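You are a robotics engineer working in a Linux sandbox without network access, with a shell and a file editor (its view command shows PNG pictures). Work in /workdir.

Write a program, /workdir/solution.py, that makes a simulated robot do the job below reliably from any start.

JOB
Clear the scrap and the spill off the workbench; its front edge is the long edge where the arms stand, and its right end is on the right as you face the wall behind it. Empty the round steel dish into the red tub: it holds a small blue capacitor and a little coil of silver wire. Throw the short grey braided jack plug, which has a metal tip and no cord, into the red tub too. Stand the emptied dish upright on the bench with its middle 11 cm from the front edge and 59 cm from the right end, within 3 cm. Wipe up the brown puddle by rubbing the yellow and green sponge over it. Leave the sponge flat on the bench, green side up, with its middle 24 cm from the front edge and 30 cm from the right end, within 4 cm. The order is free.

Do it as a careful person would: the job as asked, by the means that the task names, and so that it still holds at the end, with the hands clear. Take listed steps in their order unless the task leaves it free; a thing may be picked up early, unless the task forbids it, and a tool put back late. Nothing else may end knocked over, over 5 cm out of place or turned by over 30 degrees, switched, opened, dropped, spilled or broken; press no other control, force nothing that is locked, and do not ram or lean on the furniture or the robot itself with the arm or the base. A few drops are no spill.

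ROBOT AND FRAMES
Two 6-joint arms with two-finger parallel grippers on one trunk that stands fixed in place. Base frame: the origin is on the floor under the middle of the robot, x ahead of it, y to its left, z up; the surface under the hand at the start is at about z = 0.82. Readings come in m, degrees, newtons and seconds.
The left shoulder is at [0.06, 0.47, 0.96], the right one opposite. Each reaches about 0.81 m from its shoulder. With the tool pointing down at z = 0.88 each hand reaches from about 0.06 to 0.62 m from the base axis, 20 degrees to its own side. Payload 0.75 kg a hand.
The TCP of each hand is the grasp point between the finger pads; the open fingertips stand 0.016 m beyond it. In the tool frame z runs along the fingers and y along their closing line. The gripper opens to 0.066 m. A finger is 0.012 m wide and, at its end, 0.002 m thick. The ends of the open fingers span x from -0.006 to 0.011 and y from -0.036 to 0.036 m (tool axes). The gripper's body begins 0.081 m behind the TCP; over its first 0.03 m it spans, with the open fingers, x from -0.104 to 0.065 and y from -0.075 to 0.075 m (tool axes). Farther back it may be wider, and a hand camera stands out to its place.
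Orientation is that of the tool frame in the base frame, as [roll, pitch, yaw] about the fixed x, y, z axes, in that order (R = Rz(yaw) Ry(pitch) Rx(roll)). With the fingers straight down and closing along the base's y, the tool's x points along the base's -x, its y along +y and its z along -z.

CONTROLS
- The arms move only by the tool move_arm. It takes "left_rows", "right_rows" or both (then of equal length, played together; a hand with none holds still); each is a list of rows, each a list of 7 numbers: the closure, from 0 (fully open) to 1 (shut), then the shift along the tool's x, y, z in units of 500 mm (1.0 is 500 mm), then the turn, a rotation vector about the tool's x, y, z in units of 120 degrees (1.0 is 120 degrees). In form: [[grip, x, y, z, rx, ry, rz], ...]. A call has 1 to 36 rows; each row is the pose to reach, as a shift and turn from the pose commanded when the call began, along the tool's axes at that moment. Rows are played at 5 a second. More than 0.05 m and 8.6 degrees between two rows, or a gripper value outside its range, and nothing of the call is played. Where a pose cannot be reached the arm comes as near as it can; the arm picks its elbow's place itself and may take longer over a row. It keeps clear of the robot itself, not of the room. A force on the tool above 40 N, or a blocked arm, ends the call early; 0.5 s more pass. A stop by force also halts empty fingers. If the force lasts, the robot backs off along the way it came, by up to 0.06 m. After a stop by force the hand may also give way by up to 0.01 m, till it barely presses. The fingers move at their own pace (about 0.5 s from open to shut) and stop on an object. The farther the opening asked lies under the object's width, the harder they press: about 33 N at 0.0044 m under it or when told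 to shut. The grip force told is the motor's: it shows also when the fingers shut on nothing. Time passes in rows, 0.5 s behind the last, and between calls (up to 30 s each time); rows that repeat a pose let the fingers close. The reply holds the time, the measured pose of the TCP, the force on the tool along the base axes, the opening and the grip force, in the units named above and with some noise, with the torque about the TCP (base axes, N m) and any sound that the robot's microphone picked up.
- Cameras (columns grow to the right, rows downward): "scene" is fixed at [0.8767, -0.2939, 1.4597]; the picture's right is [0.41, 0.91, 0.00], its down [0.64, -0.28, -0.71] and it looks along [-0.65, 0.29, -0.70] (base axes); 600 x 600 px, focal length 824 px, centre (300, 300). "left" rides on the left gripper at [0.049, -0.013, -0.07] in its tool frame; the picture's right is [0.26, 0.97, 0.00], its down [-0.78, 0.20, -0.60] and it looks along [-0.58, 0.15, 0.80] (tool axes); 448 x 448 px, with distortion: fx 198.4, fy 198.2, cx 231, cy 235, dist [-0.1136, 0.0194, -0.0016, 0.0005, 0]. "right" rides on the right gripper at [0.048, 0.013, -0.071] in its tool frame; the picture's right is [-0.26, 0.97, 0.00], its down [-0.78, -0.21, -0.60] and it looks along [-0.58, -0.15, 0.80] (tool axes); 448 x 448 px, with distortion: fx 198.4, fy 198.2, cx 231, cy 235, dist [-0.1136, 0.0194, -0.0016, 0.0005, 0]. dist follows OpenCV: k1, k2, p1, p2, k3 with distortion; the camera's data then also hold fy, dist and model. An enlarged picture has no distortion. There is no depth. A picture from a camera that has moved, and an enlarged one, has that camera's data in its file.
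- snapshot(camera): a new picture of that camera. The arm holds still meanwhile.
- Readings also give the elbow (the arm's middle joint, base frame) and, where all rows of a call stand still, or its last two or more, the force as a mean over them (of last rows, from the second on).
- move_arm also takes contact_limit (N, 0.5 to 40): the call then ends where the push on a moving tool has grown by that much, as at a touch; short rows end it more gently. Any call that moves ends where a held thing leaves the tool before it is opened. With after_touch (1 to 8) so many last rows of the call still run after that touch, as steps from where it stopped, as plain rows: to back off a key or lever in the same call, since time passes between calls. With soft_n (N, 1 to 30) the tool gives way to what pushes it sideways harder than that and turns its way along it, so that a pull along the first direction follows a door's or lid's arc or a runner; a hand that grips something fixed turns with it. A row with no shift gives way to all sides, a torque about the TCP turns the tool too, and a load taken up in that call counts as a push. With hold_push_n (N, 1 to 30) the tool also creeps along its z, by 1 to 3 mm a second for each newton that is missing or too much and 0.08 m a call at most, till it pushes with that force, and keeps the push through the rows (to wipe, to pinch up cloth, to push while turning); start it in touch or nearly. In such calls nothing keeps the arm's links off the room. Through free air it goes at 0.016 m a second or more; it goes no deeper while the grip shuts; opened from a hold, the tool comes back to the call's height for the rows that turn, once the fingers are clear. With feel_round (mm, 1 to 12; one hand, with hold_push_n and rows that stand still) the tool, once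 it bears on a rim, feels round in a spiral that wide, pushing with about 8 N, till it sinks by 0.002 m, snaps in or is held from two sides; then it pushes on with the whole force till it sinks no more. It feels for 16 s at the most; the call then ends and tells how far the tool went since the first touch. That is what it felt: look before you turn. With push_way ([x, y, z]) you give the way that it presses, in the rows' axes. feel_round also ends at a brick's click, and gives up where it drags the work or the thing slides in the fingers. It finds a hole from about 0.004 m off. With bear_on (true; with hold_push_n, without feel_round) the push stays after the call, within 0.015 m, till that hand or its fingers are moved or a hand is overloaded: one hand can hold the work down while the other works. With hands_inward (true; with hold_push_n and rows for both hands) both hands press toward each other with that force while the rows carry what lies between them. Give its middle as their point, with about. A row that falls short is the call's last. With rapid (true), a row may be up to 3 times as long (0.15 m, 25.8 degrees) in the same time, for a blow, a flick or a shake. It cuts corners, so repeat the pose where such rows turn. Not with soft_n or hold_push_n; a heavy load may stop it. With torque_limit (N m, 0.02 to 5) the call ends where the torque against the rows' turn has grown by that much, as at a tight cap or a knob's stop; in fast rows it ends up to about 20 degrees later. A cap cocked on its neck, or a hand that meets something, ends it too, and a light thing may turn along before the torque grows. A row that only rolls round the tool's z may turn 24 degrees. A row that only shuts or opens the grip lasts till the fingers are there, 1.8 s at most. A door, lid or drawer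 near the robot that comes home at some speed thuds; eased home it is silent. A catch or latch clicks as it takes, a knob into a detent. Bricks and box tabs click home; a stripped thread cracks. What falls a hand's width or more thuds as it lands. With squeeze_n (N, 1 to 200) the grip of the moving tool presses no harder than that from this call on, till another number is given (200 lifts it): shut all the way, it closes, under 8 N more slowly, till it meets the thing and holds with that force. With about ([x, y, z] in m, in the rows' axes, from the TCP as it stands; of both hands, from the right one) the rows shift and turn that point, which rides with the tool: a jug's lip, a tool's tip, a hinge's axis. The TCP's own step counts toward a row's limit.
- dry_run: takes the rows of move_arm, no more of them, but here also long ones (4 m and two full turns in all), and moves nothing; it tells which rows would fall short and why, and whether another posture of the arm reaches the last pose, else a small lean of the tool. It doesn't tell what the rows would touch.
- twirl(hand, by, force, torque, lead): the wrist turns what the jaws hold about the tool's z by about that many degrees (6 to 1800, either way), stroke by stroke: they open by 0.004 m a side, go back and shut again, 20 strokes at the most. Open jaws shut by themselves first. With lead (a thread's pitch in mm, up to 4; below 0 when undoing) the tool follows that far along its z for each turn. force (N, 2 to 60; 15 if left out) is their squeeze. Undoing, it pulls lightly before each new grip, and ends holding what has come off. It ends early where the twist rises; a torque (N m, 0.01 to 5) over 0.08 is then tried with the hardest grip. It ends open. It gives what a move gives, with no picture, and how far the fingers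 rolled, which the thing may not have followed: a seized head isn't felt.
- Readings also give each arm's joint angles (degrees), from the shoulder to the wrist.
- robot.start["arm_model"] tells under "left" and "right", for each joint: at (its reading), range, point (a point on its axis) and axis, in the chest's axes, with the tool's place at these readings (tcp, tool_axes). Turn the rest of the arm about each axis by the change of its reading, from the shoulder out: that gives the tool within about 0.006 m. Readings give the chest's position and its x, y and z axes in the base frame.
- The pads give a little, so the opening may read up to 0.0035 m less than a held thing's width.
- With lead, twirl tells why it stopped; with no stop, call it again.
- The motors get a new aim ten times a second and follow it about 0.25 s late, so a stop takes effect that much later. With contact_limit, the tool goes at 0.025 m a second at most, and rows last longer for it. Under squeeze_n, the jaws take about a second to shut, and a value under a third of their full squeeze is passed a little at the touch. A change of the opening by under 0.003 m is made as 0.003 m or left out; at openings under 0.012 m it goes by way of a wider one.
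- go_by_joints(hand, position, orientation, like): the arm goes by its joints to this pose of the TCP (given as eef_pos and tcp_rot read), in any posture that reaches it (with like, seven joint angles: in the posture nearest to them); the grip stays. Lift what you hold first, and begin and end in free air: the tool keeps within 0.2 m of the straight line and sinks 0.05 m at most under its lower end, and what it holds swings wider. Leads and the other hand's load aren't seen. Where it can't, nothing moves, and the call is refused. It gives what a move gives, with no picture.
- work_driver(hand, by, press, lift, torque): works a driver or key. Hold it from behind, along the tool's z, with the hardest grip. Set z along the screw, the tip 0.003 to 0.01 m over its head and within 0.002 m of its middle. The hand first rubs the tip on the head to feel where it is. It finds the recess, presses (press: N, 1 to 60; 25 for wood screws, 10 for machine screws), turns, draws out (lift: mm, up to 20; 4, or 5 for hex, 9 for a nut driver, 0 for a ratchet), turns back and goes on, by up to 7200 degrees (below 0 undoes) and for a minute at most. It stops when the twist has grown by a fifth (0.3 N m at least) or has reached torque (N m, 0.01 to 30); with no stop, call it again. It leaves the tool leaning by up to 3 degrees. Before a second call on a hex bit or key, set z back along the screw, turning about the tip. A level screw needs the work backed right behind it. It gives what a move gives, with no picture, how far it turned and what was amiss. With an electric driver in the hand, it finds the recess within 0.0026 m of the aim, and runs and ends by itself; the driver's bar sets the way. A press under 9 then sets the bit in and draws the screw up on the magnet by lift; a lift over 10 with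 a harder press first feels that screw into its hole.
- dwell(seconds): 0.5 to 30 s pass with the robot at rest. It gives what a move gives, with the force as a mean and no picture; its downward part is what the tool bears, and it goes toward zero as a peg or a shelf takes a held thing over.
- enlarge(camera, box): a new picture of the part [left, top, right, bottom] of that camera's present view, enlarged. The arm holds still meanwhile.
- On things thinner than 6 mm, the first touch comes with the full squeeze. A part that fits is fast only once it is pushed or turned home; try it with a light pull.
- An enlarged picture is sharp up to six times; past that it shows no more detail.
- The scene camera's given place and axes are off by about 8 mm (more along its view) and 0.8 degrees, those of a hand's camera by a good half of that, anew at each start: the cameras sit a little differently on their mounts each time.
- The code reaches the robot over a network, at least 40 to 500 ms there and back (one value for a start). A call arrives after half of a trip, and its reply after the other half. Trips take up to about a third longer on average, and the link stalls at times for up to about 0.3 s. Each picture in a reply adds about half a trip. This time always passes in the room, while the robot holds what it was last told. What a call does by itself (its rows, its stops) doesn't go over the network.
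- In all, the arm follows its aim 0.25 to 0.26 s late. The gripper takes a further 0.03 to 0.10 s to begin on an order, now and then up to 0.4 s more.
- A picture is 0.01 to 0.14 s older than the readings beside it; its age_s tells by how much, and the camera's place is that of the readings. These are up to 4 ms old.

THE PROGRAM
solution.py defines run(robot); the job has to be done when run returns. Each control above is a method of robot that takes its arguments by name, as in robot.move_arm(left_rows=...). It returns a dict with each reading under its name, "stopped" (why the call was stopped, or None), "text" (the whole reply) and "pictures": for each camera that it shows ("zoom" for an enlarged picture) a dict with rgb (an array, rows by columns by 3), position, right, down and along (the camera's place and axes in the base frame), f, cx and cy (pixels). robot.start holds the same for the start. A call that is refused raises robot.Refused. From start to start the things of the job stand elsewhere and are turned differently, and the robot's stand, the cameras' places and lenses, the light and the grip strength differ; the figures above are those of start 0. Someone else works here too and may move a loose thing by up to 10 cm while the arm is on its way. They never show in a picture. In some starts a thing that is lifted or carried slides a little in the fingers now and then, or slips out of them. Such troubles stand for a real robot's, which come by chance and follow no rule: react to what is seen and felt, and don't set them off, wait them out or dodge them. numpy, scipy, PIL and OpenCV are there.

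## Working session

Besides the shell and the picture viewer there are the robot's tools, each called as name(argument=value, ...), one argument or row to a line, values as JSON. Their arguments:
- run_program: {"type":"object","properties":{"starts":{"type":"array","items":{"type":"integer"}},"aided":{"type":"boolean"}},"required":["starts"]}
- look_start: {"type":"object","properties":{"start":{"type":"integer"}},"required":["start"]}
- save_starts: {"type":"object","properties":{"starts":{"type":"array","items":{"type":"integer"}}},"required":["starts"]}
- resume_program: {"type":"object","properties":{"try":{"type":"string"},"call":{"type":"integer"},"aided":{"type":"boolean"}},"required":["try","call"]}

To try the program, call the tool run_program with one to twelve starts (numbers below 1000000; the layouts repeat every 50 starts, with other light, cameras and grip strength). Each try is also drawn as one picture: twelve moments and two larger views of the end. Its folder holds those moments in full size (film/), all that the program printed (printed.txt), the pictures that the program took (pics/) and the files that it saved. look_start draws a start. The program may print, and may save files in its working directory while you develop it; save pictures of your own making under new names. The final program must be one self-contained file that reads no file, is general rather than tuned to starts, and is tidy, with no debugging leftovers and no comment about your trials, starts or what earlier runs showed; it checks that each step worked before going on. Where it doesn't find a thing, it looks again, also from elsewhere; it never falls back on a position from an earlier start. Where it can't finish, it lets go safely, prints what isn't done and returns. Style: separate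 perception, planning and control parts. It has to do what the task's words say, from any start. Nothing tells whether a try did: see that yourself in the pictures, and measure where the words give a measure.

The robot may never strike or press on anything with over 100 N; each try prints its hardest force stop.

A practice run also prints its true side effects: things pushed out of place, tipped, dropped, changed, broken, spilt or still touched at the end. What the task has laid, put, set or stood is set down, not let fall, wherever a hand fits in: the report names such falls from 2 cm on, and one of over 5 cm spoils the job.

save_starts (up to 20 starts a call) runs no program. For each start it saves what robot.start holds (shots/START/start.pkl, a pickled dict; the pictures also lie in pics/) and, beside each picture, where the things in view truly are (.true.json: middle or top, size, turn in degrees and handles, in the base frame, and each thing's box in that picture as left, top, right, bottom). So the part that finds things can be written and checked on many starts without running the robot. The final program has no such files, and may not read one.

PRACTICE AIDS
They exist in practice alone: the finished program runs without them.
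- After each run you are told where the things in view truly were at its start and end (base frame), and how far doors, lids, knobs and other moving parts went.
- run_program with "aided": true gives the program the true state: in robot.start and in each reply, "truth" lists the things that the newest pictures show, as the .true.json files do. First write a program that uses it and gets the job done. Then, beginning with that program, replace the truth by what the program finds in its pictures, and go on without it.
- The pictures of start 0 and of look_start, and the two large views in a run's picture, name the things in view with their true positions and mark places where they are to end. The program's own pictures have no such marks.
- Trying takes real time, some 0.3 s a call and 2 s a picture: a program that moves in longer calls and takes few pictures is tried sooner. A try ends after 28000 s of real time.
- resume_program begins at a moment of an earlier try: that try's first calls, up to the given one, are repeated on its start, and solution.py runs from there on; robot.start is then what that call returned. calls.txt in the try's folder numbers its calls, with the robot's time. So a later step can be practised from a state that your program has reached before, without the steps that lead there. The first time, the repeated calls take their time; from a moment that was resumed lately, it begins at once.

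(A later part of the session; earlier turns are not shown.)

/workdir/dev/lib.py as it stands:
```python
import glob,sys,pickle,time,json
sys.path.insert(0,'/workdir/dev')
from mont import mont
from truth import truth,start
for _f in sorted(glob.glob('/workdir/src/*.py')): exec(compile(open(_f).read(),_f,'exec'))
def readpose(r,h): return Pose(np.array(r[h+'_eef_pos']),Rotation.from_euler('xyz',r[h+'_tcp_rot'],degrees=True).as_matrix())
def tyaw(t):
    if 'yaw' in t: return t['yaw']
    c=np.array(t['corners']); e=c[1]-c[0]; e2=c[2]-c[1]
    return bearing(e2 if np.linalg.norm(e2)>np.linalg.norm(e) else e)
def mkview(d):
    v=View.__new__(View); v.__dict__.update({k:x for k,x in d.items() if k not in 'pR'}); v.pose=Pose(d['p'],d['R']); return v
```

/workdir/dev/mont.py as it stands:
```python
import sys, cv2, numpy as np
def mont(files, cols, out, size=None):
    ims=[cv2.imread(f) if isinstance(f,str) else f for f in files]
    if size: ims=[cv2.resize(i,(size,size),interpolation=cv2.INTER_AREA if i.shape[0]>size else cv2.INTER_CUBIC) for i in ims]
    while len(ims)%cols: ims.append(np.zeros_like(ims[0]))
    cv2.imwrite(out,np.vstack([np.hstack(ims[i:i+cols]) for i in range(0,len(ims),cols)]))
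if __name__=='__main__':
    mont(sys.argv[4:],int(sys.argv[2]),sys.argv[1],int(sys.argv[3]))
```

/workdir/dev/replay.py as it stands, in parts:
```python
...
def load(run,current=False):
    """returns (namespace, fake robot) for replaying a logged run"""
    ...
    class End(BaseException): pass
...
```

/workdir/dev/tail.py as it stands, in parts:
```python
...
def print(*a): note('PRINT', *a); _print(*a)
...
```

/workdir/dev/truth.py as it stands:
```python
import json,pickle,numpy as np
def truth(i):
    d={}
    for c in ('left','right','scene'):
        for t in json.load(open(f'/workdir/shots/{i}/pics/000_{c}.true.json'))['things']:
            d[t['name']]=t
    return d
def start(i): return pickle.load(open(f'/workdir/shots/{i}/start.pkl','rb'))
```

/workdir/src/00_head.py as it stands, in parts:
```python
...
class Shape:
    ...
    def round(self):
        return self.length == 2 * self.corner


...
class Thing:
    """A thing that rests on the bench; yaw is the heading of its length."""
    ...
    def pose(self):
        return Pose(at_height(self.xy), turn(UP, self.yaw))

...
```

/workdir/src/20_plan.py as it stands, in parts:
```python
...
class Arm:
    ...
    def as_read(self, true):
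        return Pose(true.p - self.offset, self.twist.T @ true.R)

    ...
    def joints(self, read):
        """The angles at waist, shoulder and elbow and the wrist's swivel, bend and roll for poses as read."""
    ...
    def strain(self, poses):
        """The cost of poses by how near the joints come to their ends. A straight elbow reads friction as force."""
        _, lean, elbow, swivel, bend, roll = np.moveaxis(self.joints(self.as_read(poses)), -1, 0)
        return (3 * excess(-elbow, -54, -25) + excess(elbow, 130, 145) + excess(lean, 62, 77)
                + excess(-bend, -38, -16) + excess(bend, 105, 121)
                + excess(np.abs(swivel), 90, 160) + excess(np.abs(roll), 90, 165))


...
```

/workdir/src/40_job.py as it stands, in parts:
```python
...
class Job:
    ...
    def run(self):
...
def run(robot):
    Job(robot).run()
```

```bash
cd /workdir; cat dev/rec.py dev/tail.py dev/replay.py; cat dev/build.sh; cat dev/shots.py; sed -n 95,125p runs/023_start152/notes.txt
```

```text
# ================================================================ dev recorder
import pickle, traceback
LOG = []
class _Rec:
    def __init__(s, robot): s._r = robot; s.start = robot.start; s.Refused = robot.Refused; s.n = 0; s.truth = {}; s.t = 0; s._note(robot.start); LOG.append(('start', 0, {}, robot.start))
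    def _note(s, r):
        for t in r.get('truth') or []: s.truth[t['name']] = t
        s.t = r.get('time_s', s.t)
    def __getattr__(s, name):
        def call(**kw):
            r = getattr(s._r, name)(**kw); s.n += 1; s._note(r)
            LOG.append((name, s.n, kw, {k: v for k, v in r.items() if k != 'text'}))
            if r.get('stopped'): note('STOP', r['stopped'])
            if 'sound' in r['text'] or 'heard' in r['text']: note('SOUND', [l for l in r['text'].split('\n') if 'sound' in l or 'heard' in l])
            return r
        return call
REC = None
NOTES = []
def fmt(x):
    if isinstance(x, Thing): return 'Thing(%.4f %.4f %.1f)' % (*x.xy, x.yaw)
    if isinstance(x, Pose): return 'Pose(%s yaw %.1f tilt %.1f)' % (np.round(x.p, 4), bearing(x.R[:, 1]) - 90, np.degrees(np.arccos(np.clip(-x.R[2, 2], -1, 1))))
    if isinstance(x, np.ndarray): return np.array2string(x, precision=4, suppress_small=True)
    if isinstance(x, float): return '%.4g' % x
    if isinstance(x, (list, tuple)) and len(x) < 6: return '[' + ', '.join(map(fmt, x)) + ']'
    return str(x)
def note(*a): NOTES.append('%3d %5.1f ' % (REC.n, REC.t) + ' '.join(map(fmt, a)))
def recorded(body):
    def run(robot):
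        global REC
        REC = _Rec(robot)
        try: body(REC)
        except BaseException: note(traceback.format_exc()); print(traceback.format_exc()[-150:])
        pickle.dump(LOG, open('log.pkl', 'wb')); open('notes.txt', 'w').write('\n'.join(NOTES) + '\n')
    return run
_look = Cameras.look
def look(self, hand):
    v = _look(self, hand)
    LOG.append(('view', REC.n, dict(hand=hand.name, p=v.pose.p, R=v.pose.R, tint=v.tint, mp=hand.arm.camera.p, mR=hand.arm.camera.R, opening=hand.opening), {}))
    note('  look', hand.name, len(v.ties[0]) if hasattr(v, 'ties') else 'NOT LOCATED', hand.pose, np.round(hand.arm.offset * 1000, 1), np.round(turn_between(np.eye(3), hand.arm.twist), 1))
    return v
Cameras.look = look
_scene = Cameras.scene
def scene(self):
    v = _scene(self); LOG.append(('view', REC.n, dict(hand='scene', p=v.pose.p, R=v.pose.R, tint=v.tint), {})); return v
Cameras.scene = scene
_follow = Hand.follow
def follow(self, path, *a, **k):
    _follow(self, path, *a, **k)
    note('    moved', self.name, path[-1], 'err', np.round((self.pose.p - path[-1].p) * 1000, 1), np.round(turn_between(path[-1].R, self.pose.R), 1), 'F', self.readings[self.name + '_force'], 'w', self.opening)
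Hand.follow = follow
NAMES = dict(tub='red battery recycling tub', dish='steel dish', sponge='sponge', plug='braided jack plug', capacitor='blue capacitor', coil='tinned wire coil')
def _wrap(name, show):
    f = globals()[name]
    def g(*a, **k):
        r = f(*a, **k); note(name, *show(r)); return r
    globals()[name] = g
_gr = lambda r: (r.hand, r.cost, r.stages[-1])
_wrap('plan_pinch', _gr); _wrap('plan_dish_grasp', _gr); _wrap('plan_straddle', _gr)
_wrap('plan_drop', lambda r: (r[0], r[1][1]))
_wrap('plan_wipe', lambda r: (r[0], r[1] and r[1][0], r[1] and len(r[1])))
_wrap('plan_sponge_rest', lambda r: r)
_wrap('plan_view', lambda r: r)
_wrap('route', lambda r: (r[0], max(p.p[2] for p in r[1])))
_wrap('find_edges', lambda r: (None,) if r is None else (r.corner, bearing(r.inward)))
_wrap('find_stains', lambda r: (len(r[0]), float(r[1])))
_wrap('tub_contents', lambda r: (r,))
def _tr(n):
    t = REC.truth.get(NAMES[n]); return None if t is None else (t['centre'], t.get('yaw'), t.get('tilt'))
for _n, _f in list(FINDERS.items()):
    def _g(*a, _n=_n, _f=_f):
        r = _f(*a); note('find', _n, r or 'NONE', 'true', _tr(_n)); return r
    FINDERS[_n] = _g
_fh = find_held_dish
def find_held_dish(view, tool, grip):
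    r = _fh(view, tool, grip)
    if r is None: note('held NONE', _tr('dish'))
    else: d = tool @ r.inverse(); note('held', d @ np.array([0, 0, 0.0145]), np.degrees(np.arccos(d.R[2, 2])), 'true', _tr('dish'))
    return r
_so = Hand.set_opening
def so(self, *a, **k):
    _so(self, *a, **k); note('grip', self.name, a, self.opening, self.readings[self.name + '_gripper_force'])
Hand.set_opening = so
_at = Job.attempt
def attempt(self, step):
    step.__name__ != 'review' and note('#### STEP', step.__name__); return _at(self, step)
Job.attempt = attempt
_print = print
def print(*a): note('PRINT', *a); _print(*a)
run = recorded(run)
import pickle,sys,glob,os
def load(run,current=False):
    """returns (namespace, fake robot) for replaying a logged run"""
    d=sorted(glob.glob('/workdir/runs/%s*'%run))[0]; L=pickle.load(open(d+'/log.pkl','rb'))
    src=''.join(open(f).read() for f in sorted(glob.glob('/workdir/src/*.py'))) if current else open(d+'/solution.py').read().split('# ================================================================ dev recorder')[0]
    import types; m=types.ModuleType('sol'); sys.modules['sol']=m; exec(compile(src,'sol','exec'),m.__dict__)
    class End(BaseException): pass
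    class Fake:
        class Refused(Exception): pass
        start=L[0][3]; n=0; calls=[e for e in L[1:] if e[0]!='view']
        def __getattr__(s,name):
            def call(**kw):
                if s.n>=len(s.calls) or s.calls[s.n][0]!=name: raise End(s.n)
                s.n+=1; return dict(s.calls[s.n-1][3],text='')
            return call
    Fake.End=End
    return m,Fake()
cd /workdir; if [ "$1" = final ]; then cat src/*.py > solution.py; else cat src/*.py dev/rec.py dev/tail.py $1 > solution.py; fi; python -B -c "import solution"; rm -rf __pycache__
from lib import *
def pics(run,a=0,b=9999,cams=None):
    L=pickle.load(open(sorted(glob.glob('/workdir/runs/%s*/log.pkl'%run))[0],'rb'))
    return [(n,c,p) for name,n,kw,r in L if a<=n<=b for c,p in (r.get('pictures') or {}).items() if cams is None or c in cams]
def show(P,cols=4,size=336,out='/workdir/dev/m1.png'):
    ims=[]
    for n,c,p in P:
        im=cv2.resize((255*(p['rgb'][...,::-1]/255.)**0.7).astype(np.uint8),(size,size),interpolation=cv2.INTER_AREA)
        cv2.putText(im,'%d %s'%(n,c),(4,14),0,0.5,(0,255,255),1); ims.append(im)
    mont(ims,cols,out)
if __name__=='__main__':
    P=pics(sys.argv[1],int(sys.argv[2]),int(sys.argv[3]),sys.argv[4].split(',') if len(sys.argv)>4 and sys.argv[4]!='-' else None)
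    show(P,*(int(x) for x in sys.argv[5:]))
 76 196.4   look left 62 Pose([0.4795 0.1734 0.9714] yaw 38.3 tilt 51.4) [-9.6 -6.7 -9.4] [ 3.7 -0.7 -6.3]
 77 203.8     moved left Pose([0.45   0.1216 0.9361] yaw 16.9 tilt 31.4) err [-1.7 -0.2 -0.2] [-0.5  0.4  0.1] F [-14.4, 19, -4.5] w 0.0036
 78 203.8   look left 61 Pose([0.4629 0.1273 0.9496] yaw 21.4 tilt 32.3) [ 5.  -0.8  4.3] [ 5.9 -0.9 -1.9]
 79 203.8   look left 59 Pose([0.4628 0.1273 0.9495] yaw 21.4 tilt 32.3) [ 4.9 -0.8  4.2] [ 5.9 -0.9 -1.9]
 79 203.8 held [0.4544 0.1629 0.9413] 1.14 true [[0.454, 0.166, 0.941], -22, 2]
 79 203.8 route 0.4128 0.9495
 80 214.2     moved left Pose([0.3379 0.1104 0.8632] yaw -11.4 tilt 31.8) err [ 1.1  0.8 -2.3] [0.2 0.4 0.1] F [2, -4, 5.6] w 0.0036
 81 214.2   look left 69 Pose([0.3419 0.1099 0.8588] yaw -12.9 tilt 33.4) [ 7.8 -2.   2.1] [ 5.3 -3.  -3.7]
 81 214.2 held [0.3568 0.1446 0.8486] 3.413 true [[0.356, 0.147, 0.848], -56, 1]
 82 218.0     moved left Pose([0.3377 0.1101 0.844 ] yaw -11.1 tilt 30.3) err [2.1 0.9 2.4] [ 0.  -0.3 -0. ] F [-7.5, 14.7, 4.2] w 0.0036
 83 219.1     moved left Pose([0.3377 0.1101 0.844 ] yaw -11.1 tilt 30.3) err [ 0.7 -1.1  1.7] [-0.2 -0.1  0.2] F [-2.6, 10.9, 6.4] w 0.0036
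 84 220.2     moved left Pose([0.3377 0.1101 0.844 ] yaw -11.1 tilt 30.3) err [ 0.5 -2.1  1.3] [-0.3 -0.2 -0.1] F [2.2, -5.2, 8.6] w 0.0036
 85 222.3 grip left [0.0216] 0.0216 0
 86 226.0     moved left Pose([0.3365 0.109  0.8908] yaw -11.4 tilt 30.1) err [-1.6  0.8 -0.4] [0.  0.2 0. ] F [-1.2, 2, -9.5] w 0.0216
 86 226.0 plan_view 0.3001 left Pose([0.4974 0.1963 0.9496] yaw -33.1 tilt 0.0)
 86 226.0 route 0.3841 0.9496
 87 231.8     moved left Pose([0.4974 0.1963 0.9496] yaw -33.1 tilt 0.0) err [-0.9 -1.2  0.5] [ 0.5 -0.3 -0.4] F [-21.3, 12, -5.6] w 0.0661
 88 231.8   look left 72 Pose([0.4886 0.2012 0.946 ] yaw -33.4 tilt 3.0) [-0.1  4.1 -2. ] [ 5.5  0.2 -3.7]
 89 235.8     moved left Pose([0.4974 0.1963 0.9496] yaw -33.1 tilt 0.0) err [-0.6 -1.5 -0.9] [ 0.   0.1 -0. ] F [-14.9, 9.6, -4.3] w 0.0661
 90 235.8   look left 63 Pose([0.4968 0.194  0.9481] yaw -33.0 tilt 0.2) [-0.2  3.3 -2.6] [ 5.7  0.1 -3.6]
 90 235.8 find tub [Thing(0.4686 0.2019 53.6)] true [[0.468, 0.204, 0.847], -36, 0]
 91 235.8 tub_contents {'coil', 'plug', 'capacitor'}
 91 235.8 route 0.5122 1.1
 93 246.5     moved left Pose([0.2773 0.4119 1.1   ] yaw -15.0 tilt 0.0) err [ 0.4 -1.1 -1.3] [ 0.  -0.2  0.1] F [10.2, -2.7, 7.1] w 0.0661
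 94 246.5 find tub [Thing(0.4700 0.2027 144.5)] true [[0.468, 0.204, 0.847], -36, 0]
 94 246.5 find dish [Thing(0.3490 0.1451 0.0)] true [[0.35, 0.147, 0.834], -55, 0]
 94 246.5 find sponge [Thing(0.2984 -0.1251 18.4)] true [[0.299, -0.122, 0.836], None, None]
 95 246.5 find_stains 7353 0.997
 95 246.5 #### STEP wipe
 96 246.5 find sponge [Thing(0.2983 -0.1250 18.4)] true [[0.299, -0.122, 0.836], None, None]
 96 246.5 plan_straddle right 0.5321 Pose([-0.0006  0.008   0.0257] yaw 0.0 tilt 12.0)
```

```bash
cd /workdir; ls runs/023_start152 runs/023_start152/film | head -60; ls runs/023_start152/*.png
```

```text
runs/023_start152:
calls.txt
film
film.png
log.pkl
notes.txt
pics
printed.txt
solution.py

runs/023_start152/film:
00_0s.png
01_54s.png
02_93s.png
03_124s.png
04_165s.png
05_249s.png
06_322s.png
07_462s.png
08_518s.png
09_568s.png
10_642s.png
11_679s.png
runs/023_start152/film.png
```

```bash
cd /workdir; sed -n 125,175p runs/023_start152/notes.txt | cut -c1-190; grep -n "plan_wipe" runs/023_start152/notes.txt
```

```text
 96 246.5 plan_straddle right 0.5321 Pose([-0.0006  0.008   0.0257] yaw 0.0 tilt 12.0)
 96 246.5 route 0.384 1.101
 98 257.4     moved right Pose([ 0.3013 -0.1358  0.9102] yaw 18.4 tilt 21.5) err [0.3 0.  2. ] [ 0.1 -0.4 -0. ] F [2.2, 1.7, 6.8] w 0.0661
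 99 257.4   look right 61 Pose([ 0.2992 -0.1297  0.9094] yaw 20.0 tilt 23.4) [-3.6 -0.1 -2.6] [-1.1 -3.6  4.4]
 99 257.4 find sponge [Thing(0.2992 -0.1261 19.5)] true [[0.299, -0.122, 0.836], None, None]
100 261.7     moved right Pose([ 0.3023 -0.1368  0.8832] yaw 19.5 tilt 21.5) err [0.7 0.7 0.6] [ 0.1  0.  -0. ] F [1.5, 1.6, 5.5] w 0.0661
101 261.7   look right 60 Pose([ 0.303  -0.1368  0.8836] yaw 19.6 tilt 21.7) [-3.6 -0.8 -2.7] [-1.  -3.5  4.5]
101 261.7 find sponge [Thing(0.2992 -0.1262 19.6)] true [[0.299, -0.122, 0.836], None, None]
102 265.7     moved right Pose([ 0.3024 -0.137   0.8662] yaw 19.6 tilt 21.5) err [-1.1  1.   0.2] [-0.2  0.2  0.1] F [3.5, 2.8, 6.5] w 0.0661
103 270.4     moved right Pose([ 0.296  -0.1189  0.8457] yaw 19.6 tilt 12.0) err [ 0.3 -1.   0.4] [ 0.1 -0.1 -0.1] F [2.3, 0.7, 6.8] w 0.0661
104 270.4   look right 68 Pose([ 0.2966 -0.1184  0.8464] yaw 20.1 tilt 11.1) [-3.3  0.7 -2.4] [-0.7 -2.3  5.1]
105 273.6 STOP stopped in row 2 (right hand): the held thing left the tool; the commanded pose is now the measured one
106 275.5 grip right [0.042] 0.0412 6.3
107 277.8     moved right Pose([ 0.2963 -0.1182  0.87  ] yaw 20.1 tilt 11.2) err [-0.3  0.9  7.1] [ 0.9 -0.1 -0. ] F [-1.7, -1.3, -10] w 0.041
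108 279.0     moved right Pose([ 0.2963 -0.1182  0.87  ] yaw 20.1 tilt 11.2) err [ 1.   0.6 -1.2] [ 0.1 -0.2  0. ] F [-5.7, -10.4, 2.4] w 0.041
108 279.0 plan_wipe inf None None
108 279.0 PRINT wipe: there is no way to rub the sponge over the puddle
109 284.9     moved right Pose([ 0.2973 -0.1176  0.8838] yaw 20.1 tilt 11.4) err [-0.8 -0.7  2. ] [ 0.  -0.1  0.2] F [-0.3, -2.3, -9.3] w 0.041
110 284.9   look right 62 Pose([ 0.2967 -0.1182  0.8861] yaw 20.1 tilt 11.5) [-3.1  0.8 -2.1] [-0.9 -2.4  5. ]
110 284.9 plan_sponge_rest -0.592 Thing(0.4800 -0.1440 0.0) [-0.074 -0.     0.   ]
110 284.9 route 0.1747 0.8861
112 294.6     moved right Pose([ 0.4794 -0.144   0.8637] yaw 0.0 tilt 12.0) err [ 0.2 -1.6 -0.3] [-0.2  0.1 -0. ] F [-17.5, -13.2, -1.5] w 0.041
113 294.6   look right 64 Pose([ 0.4809 -0.1457  0.8637] yaw -0.3 tilt 11.7) [-1.8  0.7 -1.8] [-1.6 -2.1  4.7]
114 298.4     moved right Pose([ 0.4794 -0.144   0.8447] yaw 0.0 tilt 12.0) err [-1.1  4.   2.2] [ 0.5 -0.1 -0.1] F [3.8, 2.6, 6.2] w 0.041
115 299.5     moved right Pose([ 0.4794 -0.144   0.8447] yaw 0.0 tilt 12.0) err [-0.1  0.5  0.6] [ 0.1  0.  -0.1] F [4.9, 5.6, 5] w 0.0412
116 301.6 grip right [0.066] 0.0661 0
118 309.8     moved right Pose([ 0.4056 -0.1474  0.8928] yaw -0.3 tilt 11.9) err [ 0.4 -1.5  0.9] [ 0.1  0.3 -0.3] F [-0.6, -1.8, -9.8] w 0.0661
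119 311.3     moved right Pose([ 0.406  -0.1489  0.916 ] yaw -0.5 tilt 11.6) err [ 0.6  0.6 -0.2] [-0.  -0.1  0. ] F [-0.8, -2, -9] w 0.0661
119 311.3 route 0.384 1.1
121 318.8     moved right Pose([ 0.2773 -0.4117  1.1   ] yaw 15.0 tilt 0.0) err [-0.8  1.4 -0.5] [-0.1 -0.   0.1] F [0.4, 1.1, -8.6] w 0.0661
122 318.8 find tub [Thing(0.4700 0.2026 54.5)] true [[0.468, 0.204, 0.847], -36, 0]
122 318.8 find dish [Thing(0.3490 0.1451 0.0)] true [[0.35, 0.147, 0.834], -55, 0]
122 318.8 find sponge [Thing(0.4767 -0.1478 0.5)] true [[0.477, -0.145, 0.836], None, None]
123 318.8 find_stains 7333 0.9968
123 318.8 #### STEP wipe
124 318.8 find sponge [Thing(0.4768 -0.1478 0.4)] true [[0.477, -0.145, 0.836], None, None]
124 318.8 plan_straddle right 0.4188 Pose([-0.0006  0.008   0.0257] yaw 0.0 tilt 12.0)
124 318.8 route 0.384 1.099
126 330.4     moved right Pose([ 0.4762 -0.1589  0.9102] yaw 0.4 tilt 21.5) err [-2.9 -0.5 -2.5] [-0.5  0.6  0. ] F [-9.8, -6.5, 1.1] w 0.0661
127 330.4   look right 64 Pose([ 0.4727 -0.1598  0.9074] yaw 0.1 tilt 21.1) [-2.4  0.3 -2.1] [-2.  -3.1  4.2]
127 330.4 find sponge [Thing(0.4776 -0.1491 0.5)] true [[0.477, -0.145, 0.836], None, None]
128 335.1     moved right Pose([ 0.4771 -0.1603  0.8832] yaw 0.5 tilt 21.5) err [6.1 0.1 4.7] [ 0.6 -0.5 -0.4] F [3.3, 3, 6.5] w 0.0661
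129 336.4     moved right Pose([ 0.4771 -0.1603  0.8832] yaw 0.5 tilt 21.5) err [-0.7  1.5 -1.6] [-0.  -0.1  0.4] F [8.8, 4.9, 2.1] w 0.0661
130 337.4     moved right Pose([ 0.4771 -0.1603  0.8832] yaw 0.5 tilt 21.5) err [ 0.2 -0.9 -2.2] [-0.2  0.  -0.1] F [15.7, 10.2, -4.3] w 0.0661
131 337.4   look right 67 Pose([ 0.4772 -0.1614  0.881 ] yaw 0.5 tilt 21.4) [-2.5  0.1 -2.1] [-2.  -3.1  4.3]
131 337.4 find sponge [Thing(0.4776 -0.1492 0.6)] true [[0.477, -0.145, 0.836], None, None]
132 341.0     moved right Pose([ 0.4771 -0.1603  0.8662] yaw 0.6 tilt 21.5) err [-1.9  0.8 -1.2] [-0.   0.1 -0. ] F [4.2, 3.1, 6.2] w 0.0661
133 342.3     moved right Pose([ 0.4771 -0.1603  0.8662] yaw 0.6 tilt 21.5) err [ 0.2 -2.9 -0.3] [-0.1  0.4 -0.1] F [-14.7, -8, -0.2] w 0.0661
134 343.4     moved right Pose([ 0.4771 -0.1603  0.8662] yaw 0.6 tilt 21.5) err [-0.3  2.   0.6] [-0.2 -0.3 -0.1] F [-10.1, -7.6, 1.5] w 0.0661
135 348.1     moved right Pose([ 0.4769 -0.1412  0.8457] yaw 0.6 tilt 12.0) err [ 1.5 -0.2  2.1] [ 0.2 -0.3  0.3] F [-0.8, -1.6, 4.8] w 0.0661
136 349.2     moved right Pose([ 0.4769 -0.1412  0.8457] yaw 0.6 tilt 12.0) err [-1.7 -0.  -1.1] [ 0.   0.4 -0.1] F [-8.2, -8.8, 1.4] w 0.0661
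140:108 279.0 plan_wipe inf None None
182:142 359.3 plan_wipe inf None None
219:170 428.4 plan_wipe inf None None
258:200 500.4 plan_wipe inf None None
297:230 573.0 plan_wipe inf None None
335:259 643.4 plan_wipe inf None None
```

View /workdir/runs/023_start152/film/05_249s.png

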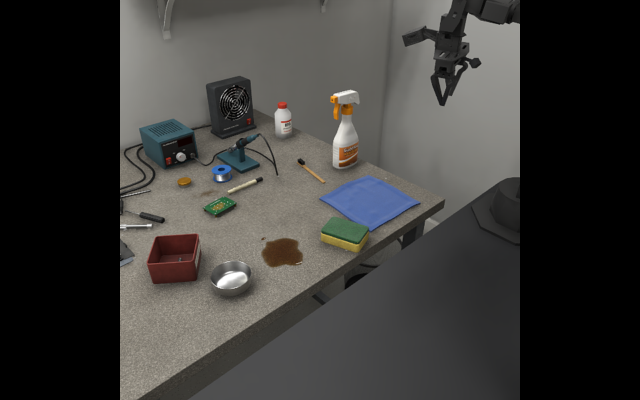

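```bash
cd /workdir/dev; cat > t_152.py <<'E'
from replay import *
import numpy as np
m,r=load('023_start152')
pw=m.plan_wipe
def f(arm,room,spill,grip):
    print(len(spill),spill.min(0),spill.max(0),spill.mean(0))
    print(grip.p,grip.R.round(2))
    for yaw in range(0,360,30):
        t=m.Thing(m.SPONGE,spill.mean(0),yaw).pose@grip
        print(yaw,arm.strain(t).round(2),arm.joints(arm.as_read(t)).round(0))
    pickle.dump(spill,open('/tmp/spill.pkl','wb'))
    raise r.End()
m.plan_wipe=f
try: m.run(r)
except r.End as e: print('end',e)
E
time python t_152.py
```

```text
9056 [ 0.5415 -0.519 ] [ 0.6415 -0.361 ] [ 0.5927272  -0.43613129]
[-0.00062374  0.          0.02567221] [[-0.98 -0.    0.21]
 [ 0.    1.    0.  ]
 [-0.21  0.   -0.98]]
0 0.0 [ 4. 48. 65. -1. 57. 10.]
30 0.0 [  1.  49.  64.   7.  58. -26.]
60 0.0 [ -0.  51.  59.  12.  65. -60.]
90 0.03 [ -1.  56.  51.  13.  75. -90.]
120 0.73 [  -1.   61.   41.   12.   85. -117.]
150 2.52 [   1.   67.   31.    8.   94. -144.]
180 404.41 [   3.   70.   25.    3.  100. -172.]
210 3.75 [  5.  69.  27.  -3.  98. 160.]
240 1.6 [  6.  64.  35.  -8.  91. 132.]
270 0.29 [  8.  59.  46. -11.  81. 105.]
300 0.0 [  7.  54.  55. -11.  70.  76.]
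330 0.0 [ 6. 50. 62. -8. 61. 45.]
end 
real	1m5.325s
user	1m1.624s
sys	0m5.461s
```

```bash
cd /workdir/dev; sed -n 1,32p ../runs/023_start152/notes.txt | cut -c1-170; python shots.py 023_start152 14 22 - 3 500
```

```text
  0   0.0 #### STEP survey
  1   1.2     moved right Pose([ 0.3458 -0.6973  1.1   ] yaw -0.1 tilt 1.9) err [ 0.8 -0.3 -4.5] [ 0.5  0.6 -0. ] F [-11.5, 10.5, -10.9] w 0.0661
  2   6.6     moved right Pose([ 0.33 -0.16  1.06] yaw 0.0 tilt 0.0) err [ 0.3 -2.9  1.6] [0.1 0.  0.2] F [-10.9, -12.4, -8.6] w 0.0661
  4   9.4     moved right Pose([ 0.36 -0.33  1.1 ] yaw 0.0 tilt 0.0) err [-2.9 -0.3  2. ] [-0.  -0.6 -0.1] F [14.1, 5.7, 5.9] w 0.0661
  6  11.9     moved right Pose([ 0.31 -0.44  1.11] yaw 0.0 tilt 0.0) err [-1.2  3.6  0.2] [-0.  -0.4 -0.3] F [11.1, 3.2, 6.5] w 0.0661
  8  14.1     moved right Pose([ 0.2773 -0.4117  1.1   ] yaw 15.0 tilt 0.0) err [ 0.5 -2.7 -0.3] [ 0.1  0.3 -0. ] F [10, 1.8, 9.9] w 0.0661
  9  16.8     moved left Pose([0.35  0.065 1.035] yaw 0.0 tilt 0.0) err [-1.2  1.7 -3.2] [ 0.3  0.7 -0. ] F [-13.4, 21.1, -10.3] w 0.0661
 11  20.2     moved left Pose([0.38 0.3  1.04] yaw 0.0 tilt 0.0) err [ 1.5 -1.8  3.4] [-0.  -1.  -0.1] F [14.8, -8, 7.3] w 0.0661
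 13  23.0     moved left Pose([0.2773 0.4119 1.1   ] yaw -15.0 tilt 0.0) err [-3.  -4.  -0.8] [-0.1  0.   0.1] F [10, -3.9, 7] w 0.0661
 14  23.0 find_edges [ 0.2411 -0.4447] 0.1
 15  23.0 find tub [Thing(0.4699 0.2025 54.6)] true [[0.468, 0.204, 0.847], -36, 0]
 15  23.0 find dish [Thing(0.4806 -0.0336 0.0)] true [[0.48, -0.03, 0.834], -90, 0]
 15  23.0 find sponge [Thing(0.2983 -0.1250 18.4)] true [[0.299, -0.122, 0.836], None, None]
 17  23.0 find_stains 7355 0.9969
 17  23.0 #### STEP throw_plug
 18  23.0 find tub [Thing(0.4699 0.2025 54.5)] true [[0.468, 0.204, 0.847], -36, 0]
 19  23.0 find plug [Thing(0.3256 0.2769 -162.7), Thing(0.5518 0.2755 94.1)] true [[0.327, 0.278, 0.824], -163, 0]
 20  23.0 find plug [Thing(0.3254 0.2768 -162.8)] true [[0.327, 0.278, 0.824], -163, 0]
 20  23.0 plan_drop 0.9499 Pose([0.4699 0.2025 0.871 ] yaw -33.1 tilt 0.0)
 20  23.0 plan_drop 407.9 Pose([0.4699 0.2025 0.871 ] yaw 58.6 tilt 0.0)
 20  23.0 plan_pinch left 0.3166 Pose([0.    0.    0.015] yaw -180.0 tilt 0.0)
 20  23.0 route 0.384 1.099
 21  66.5     moved left Pose([0.3254 0.2768 0.9   ] yaw 17.2 tilt 0.0) err [ 0.7  3.9 -4.2] [ 0.4  0.5 -0.2] F [2.9, -1.2, 6.2] w 0.0259
 22  66.5   look left 76 Pose([0.3252 0.279  0.8939] yaw 14.7 tilt 0.7) [ 0.3  2.8 -2.5] [ 5.   0.7 -5.6]
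 22  66.5 find plug [Thing(0.3272 0.2753 -161.6)] true [[0.327, 0.278, 0.824], -163, 0]
 23  70.6     moved left Pose([0.3272 0.2753 0.87  ] yaw 18.4 tilt 0.0) err [-0.6  0.4  1.1] [ 0.5  0.1 -0. ] F [3.2, -0.3, 6.6] w 0.0259
 24  70.6   look left 73 Pose([0.3266 0.2752 0.8715] yaw 18.2 tilt 0.4) [ 0.4  2.4 -2.1] [ 4.8  0.8 -5.8]
 24  70.6 find plug [Thing(0.3271 0.2746 -161.7)] true [[0.327, 0.278, 0.824], -163, 0]
 25  74.6     moved left Pose([0.3271 0.2746 0.847 ] yaw 18.3 tilt 0.0) err [ 0.8 -0.4 -0.8] [-0.2  0.2  0.3] F [2.7, -3.9, 7.2] w 0.0259
 26  76.7     moved left Pose([0.3271 0.2746 0.835 ] yaw 18.3 tilt 0.0) err [1.1 0.4 0.5] [-0.  -0.2 -0.3] F [4.1, -1.2, 11.6] w 0.0261
 27  76.7   look left 68 Pose([0.3272 0.2741 0.8354] yaw 17.6 tilt 0.3) [-0.6  1.5 -2.2] [ 4.6  0.9 -6.2]
 28  80.1 grip left [0] 0.0063 30.8
```

View /workdir/dev/m1.png

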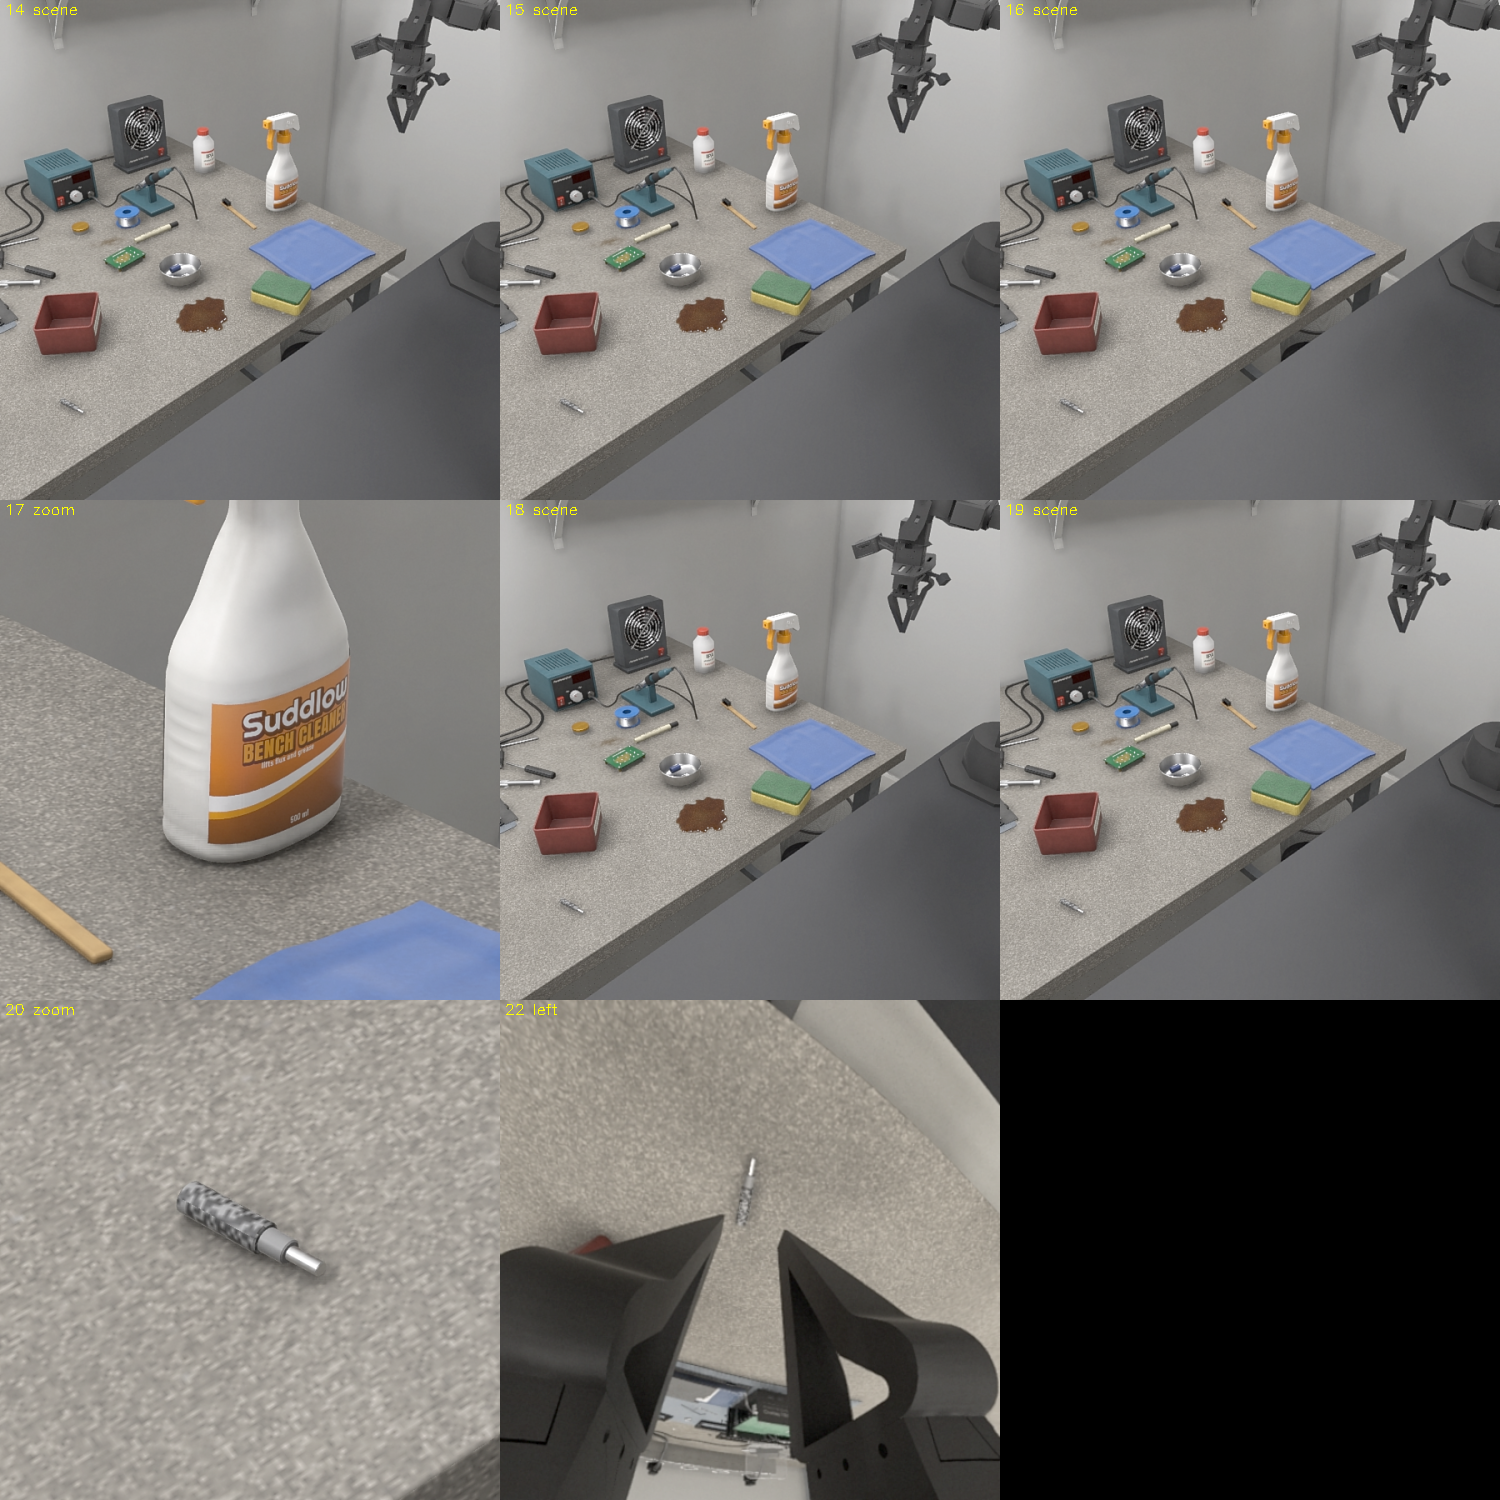

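```bash
cd /workdir/dev; cat lib.py | head -60; ls ../shots | tr '\n' ' '; sed -n 8,60p ../runs/023_start170/notes.txt | cut -c1-170
```

```text
import glob,sys,pickle,time,json
sys.path.insert(0,'/workdir/dev')
from mont import mont
from truth import truth,start
for _f in sorted(glob.glob('/workdir/src/*.py')): exec(compile(open(_f).read(),_f,'exec'))
def readpose(r,h): return Pose(np.array(r[h+'_eef_pos']),Rotation.from_euler('xyz',r[h+'_tcp_rot'],degrees=True).as_matrix())
def tyaw(t):
    if 'yaw' in t: return t['yaw']
    c=np.array(t['corners']); e=c[1]-c[0]; e2=c[2]-c[1]
    return bearing(e2 if np.linalg.norm(e2)>np.linalg.norm(e) else e)
def mkview(d):
    v=View.__new__(View); v.__dict__.update({k:x for k,x in d.items() if k not in 'pR'}); v.pose=Pose(d['p'],d['R']); return v
0 1 10 100 101 102 103 104 105 106 107 108 109 11 110 111 112 113 114 115 116 117 118 119 12 120 121 122 123 124 125 126 127 128 129 13 14 15 150 151 152 153 154 155 156 157 158 159 16 160 161 162 163 164 165 166 167 168 169 17 170 171 172 173 174 175 176 177 178 179 18 19 2 20 21 22 23 24 25 26 27 28 29 3 4 5 6 7 8 9  11  16.1     moved left Pose([0.38 0.3  1.04] yaw 0.0 tilt 0.0) err [-0.3 -2.1 -2. ] [-0.2 -0.1 -0.3] F [13.7, -7.7, 6.1] w 0.066
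 13  18.4     moved left Pose([0.2773 0.4118 1.1   ] yaw -15.0 tilt 0.0) err [0.5 1.7 2. ] [ 0.5 -0.6  0.3] F [9.8, -3.7, 5.8] w 0.066
 14  18.4 find_edges [ 0.241 -0.539] 3.553e-15
 15  18.4 find tub [Thing(0.4595 0.0411 89.2)] true [[0.46, 0.042, 0.847], -1, 0]
 15  18.4 find dish [Thing(0.4790 -0.1318 0.0)] true [[0.48, -0.13, 0.834], -90, 0]
 15  18.4 find sponge [Thing(0.3149 -0.2408 174.0)] true [[0.315, -0.24, 0.836], None, None]
 17  18.4 find_stains 7026 1
 17  18.4 #### STEP throw_plug
 18  18.4 find tub [Thing(0.4595 0.0411 179.2)] true [[0.46, 0.042, 0.847], -1, 0]
 19  18.4 find plug [Thing(0.4805 0.2621 69.4), Thing(0.4755 -0.0700 -159.3)] true [[0.48, 0.263, 0.824], -113, 0]
 20  18.4 find plug NONE true [[0.48, 0.263, 0.824], -113, 0]
 21  18.4 find plug [Thing(0.4715 -0.0724 -147.7)] true [[0.48, 0.263, 0.824], -113, 0]
 21  18.4 plan_drop 1.547 Pose([0.4569 0.0439 0.8821] yaw -47.0 tilt 20.0)
 21  18.4 plan_drop 2.005 Pose([0.4562 0.0368 0.882 ] yaw 52.0 tilt 30.0)
 21  18.4 plan_pinch right 102.5 Pose([0.0033 0.     0.0159] yaw -180.0 tilt 12.0)
 21  18.4 PRINT throw_plug: there is no way to take the plug
 22  18.4 find tub [Thing(0.4596 0.0411 179.2)] true [[0.46, 0.042, 0.847], -1, 0]
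 22  18.4 find dish [Thing(0.4790 -0.1318 0.0)] true [[0.48, -0.13, 0.834], -90, 0]
 22  18.4 find sponge [Thing(0.3149 -0.2409 173.8)] true [[0.315, -0.24, 0.836], None, None]
 23  18.4 find_stains 6891 0.9999
 23  18.4 #### STEP throw_plug
 24  18.4 find tub [Thing(0.4596 0.0410 89.2)] true [[0.46, 0.042, 0.847], -1, 0]
 25  18.4 find plug NONE true [[0.48, 0.263, 0.824], -113, 0]
 26  18.4 find plug NONE true [[0.48, 0.263, 0.824], -113, 0]
 27  18.4 find plug NONE true [[0.48, 0.263, 0.824], -113, 0]
 28  18.4 find plug NONE true [[0.48, 0.263, 0.824], -113, 0]
 29  18.4 find plug NONE true [[0.48, 0.263, 0.824], -113, 0]
 30  18.4 find plug NONE true [[0.48, 0.263, 0.824], -113, 0]
 30  18.4 plan_view 0.2633 right Pose([ 0.5107 -0.0873  1.0091] yaw -57.5 tilt 30.0)
 30  18.4 route 0.7696 1.098
 32  68.0     moved right Pose([ 0.5107 -0.0873  1.0091] yaw -57.5 tilt 30.0) err [0.5 0.5 2.2] [ 0.2 -0.1 -0.1] F [-15.1, -13.5, -4.3] w 0.066
 33  68.0   look right 65 Pose([ 0.5115 -0.0829  1.0085] yaw -56.3 tilt 31.6) [-0.4  2.1 -4.1] [-3.3 -1.2  3.4]
 34  71.0     moved right Pose([ 0.5107 -0.0873  1.0091] yaw -57.5 tilt 30.0) err [-0.  -1.5  0.3] [ 0.1  0.2 -0. ] F [-16, -12.4, -4.9] w 0.066
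 35  71.0   look right 72 Pose([ 0.5105 -0.0889  1.0091] yaw -57.7 tilt 30.0) [-0.6  2.  -4.4] [-3.2 -1.1  3.4]
 35  71.0 find plug NONE true [[0.48, 0.263, 0.824], -113, 0]
 35  71.0 plan_view 0.2502 right Pose([ 0.3403 -0.2119  1.0091] yaw -53.1 tilt 30.0)
 35  71.0 route 0.7647 1.009
 36  78.9     moved right Pose([ 0.3403 -0.2119  1.0091] yaw -53.1 tilt 30.0) err [-1.3  2.3 -3. ] [-0.   0.1 -0.3] F [11.2, 9.2, 0.8] w 0.066
 37  78.9   look right 66 Pose([ 0.3398 -0.2104  1.0062] yaw -52.9 tilt 30.0) [ 0.3  1.2 -4.3] [-3.1 -1.2  4. ]
 38  81.6     moved right Pose([ 0.3403 -0.2119  1.0091] yaw -53.1 tilt 30.0) err [ 0.9 -0.1  1. ] [ 0.  -0.4  0.2] F [2, 2.1, -10.1] w 0.066
 39  81.6   look right 67 Pose([ 0.3413 -0.2124  1.01  ] yaw -52.9 tilt 30.3) [ 0.5  0.8 -4.3] [-3.1 -1.2  3.9]
 39  81.6 find plug NONE true [[0.48, 0.263, 0.824], -113, 0]
 39  81.6 plan_view 0.25 left Pose([0.3525 0.0268 1.0022] yaw 39.6 tilt 30.0)
 39  81.6 route 0.7602 1.1
 41  93.5     moved right Pose([ 0.1182 -0.2527  1.1   ] yaw 75.0 tilt 0.0) err [ 1.3 -0.3  0.8] [0.3 0.2 0.1] F [2.6, 2.7, -7] w 0.066
 41  93.5 route 0.7289 1.101
 43 101.2     moved left Pose([0.3525 0.0268 1.0022] yaw 39.6 tilt 30.0) err [ 0.1 -1.8  1.5] [ 0.3 -0.1 -0. ] F [-8.3, 13.1, -3.1] w 0.066
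 44 101.2   look left 67 Pose([0.3583 0.0282 0.9983] yaw 38.6 tilt 29.2) [ 2.6  6.1 -6.8] [1.8 3.  1. ]
 45 103.6     moved left Pose([0.3525 0.0268 1.0022] yaw 39.6 tilt 30.0) err [0.6 1.8 0.9] [-0.3 -0.   0.2] F [10, -16.6, 3.7] w 0.066
 46 103.6   look left 71 Pose([0.3532 0.0286 1.0029] yaw 39.9 tilt 30.3) [ 2.6  6.1 -7. ] [1.7 3.  1. ]
 46 103.6 find plug [Thing(0.5105 -0.1857 -174.1)] true [[0.48, 0.263, 0.824], -113, 0]
 47 103.6 find plug [Thing(0.5080 -0.1872 -169.1)] true [[0.48, 0.263, 0.824], -113, 0]
 47 103.6 plan_drop 1.547 Pose([0.457  0.0438 0.8821] yaw -47.0 tilt 20.0)
```

```bash
cd /workdir/dev; python shots.py 023_start170 16 54 - 5 380
```

```text
(no output)
```

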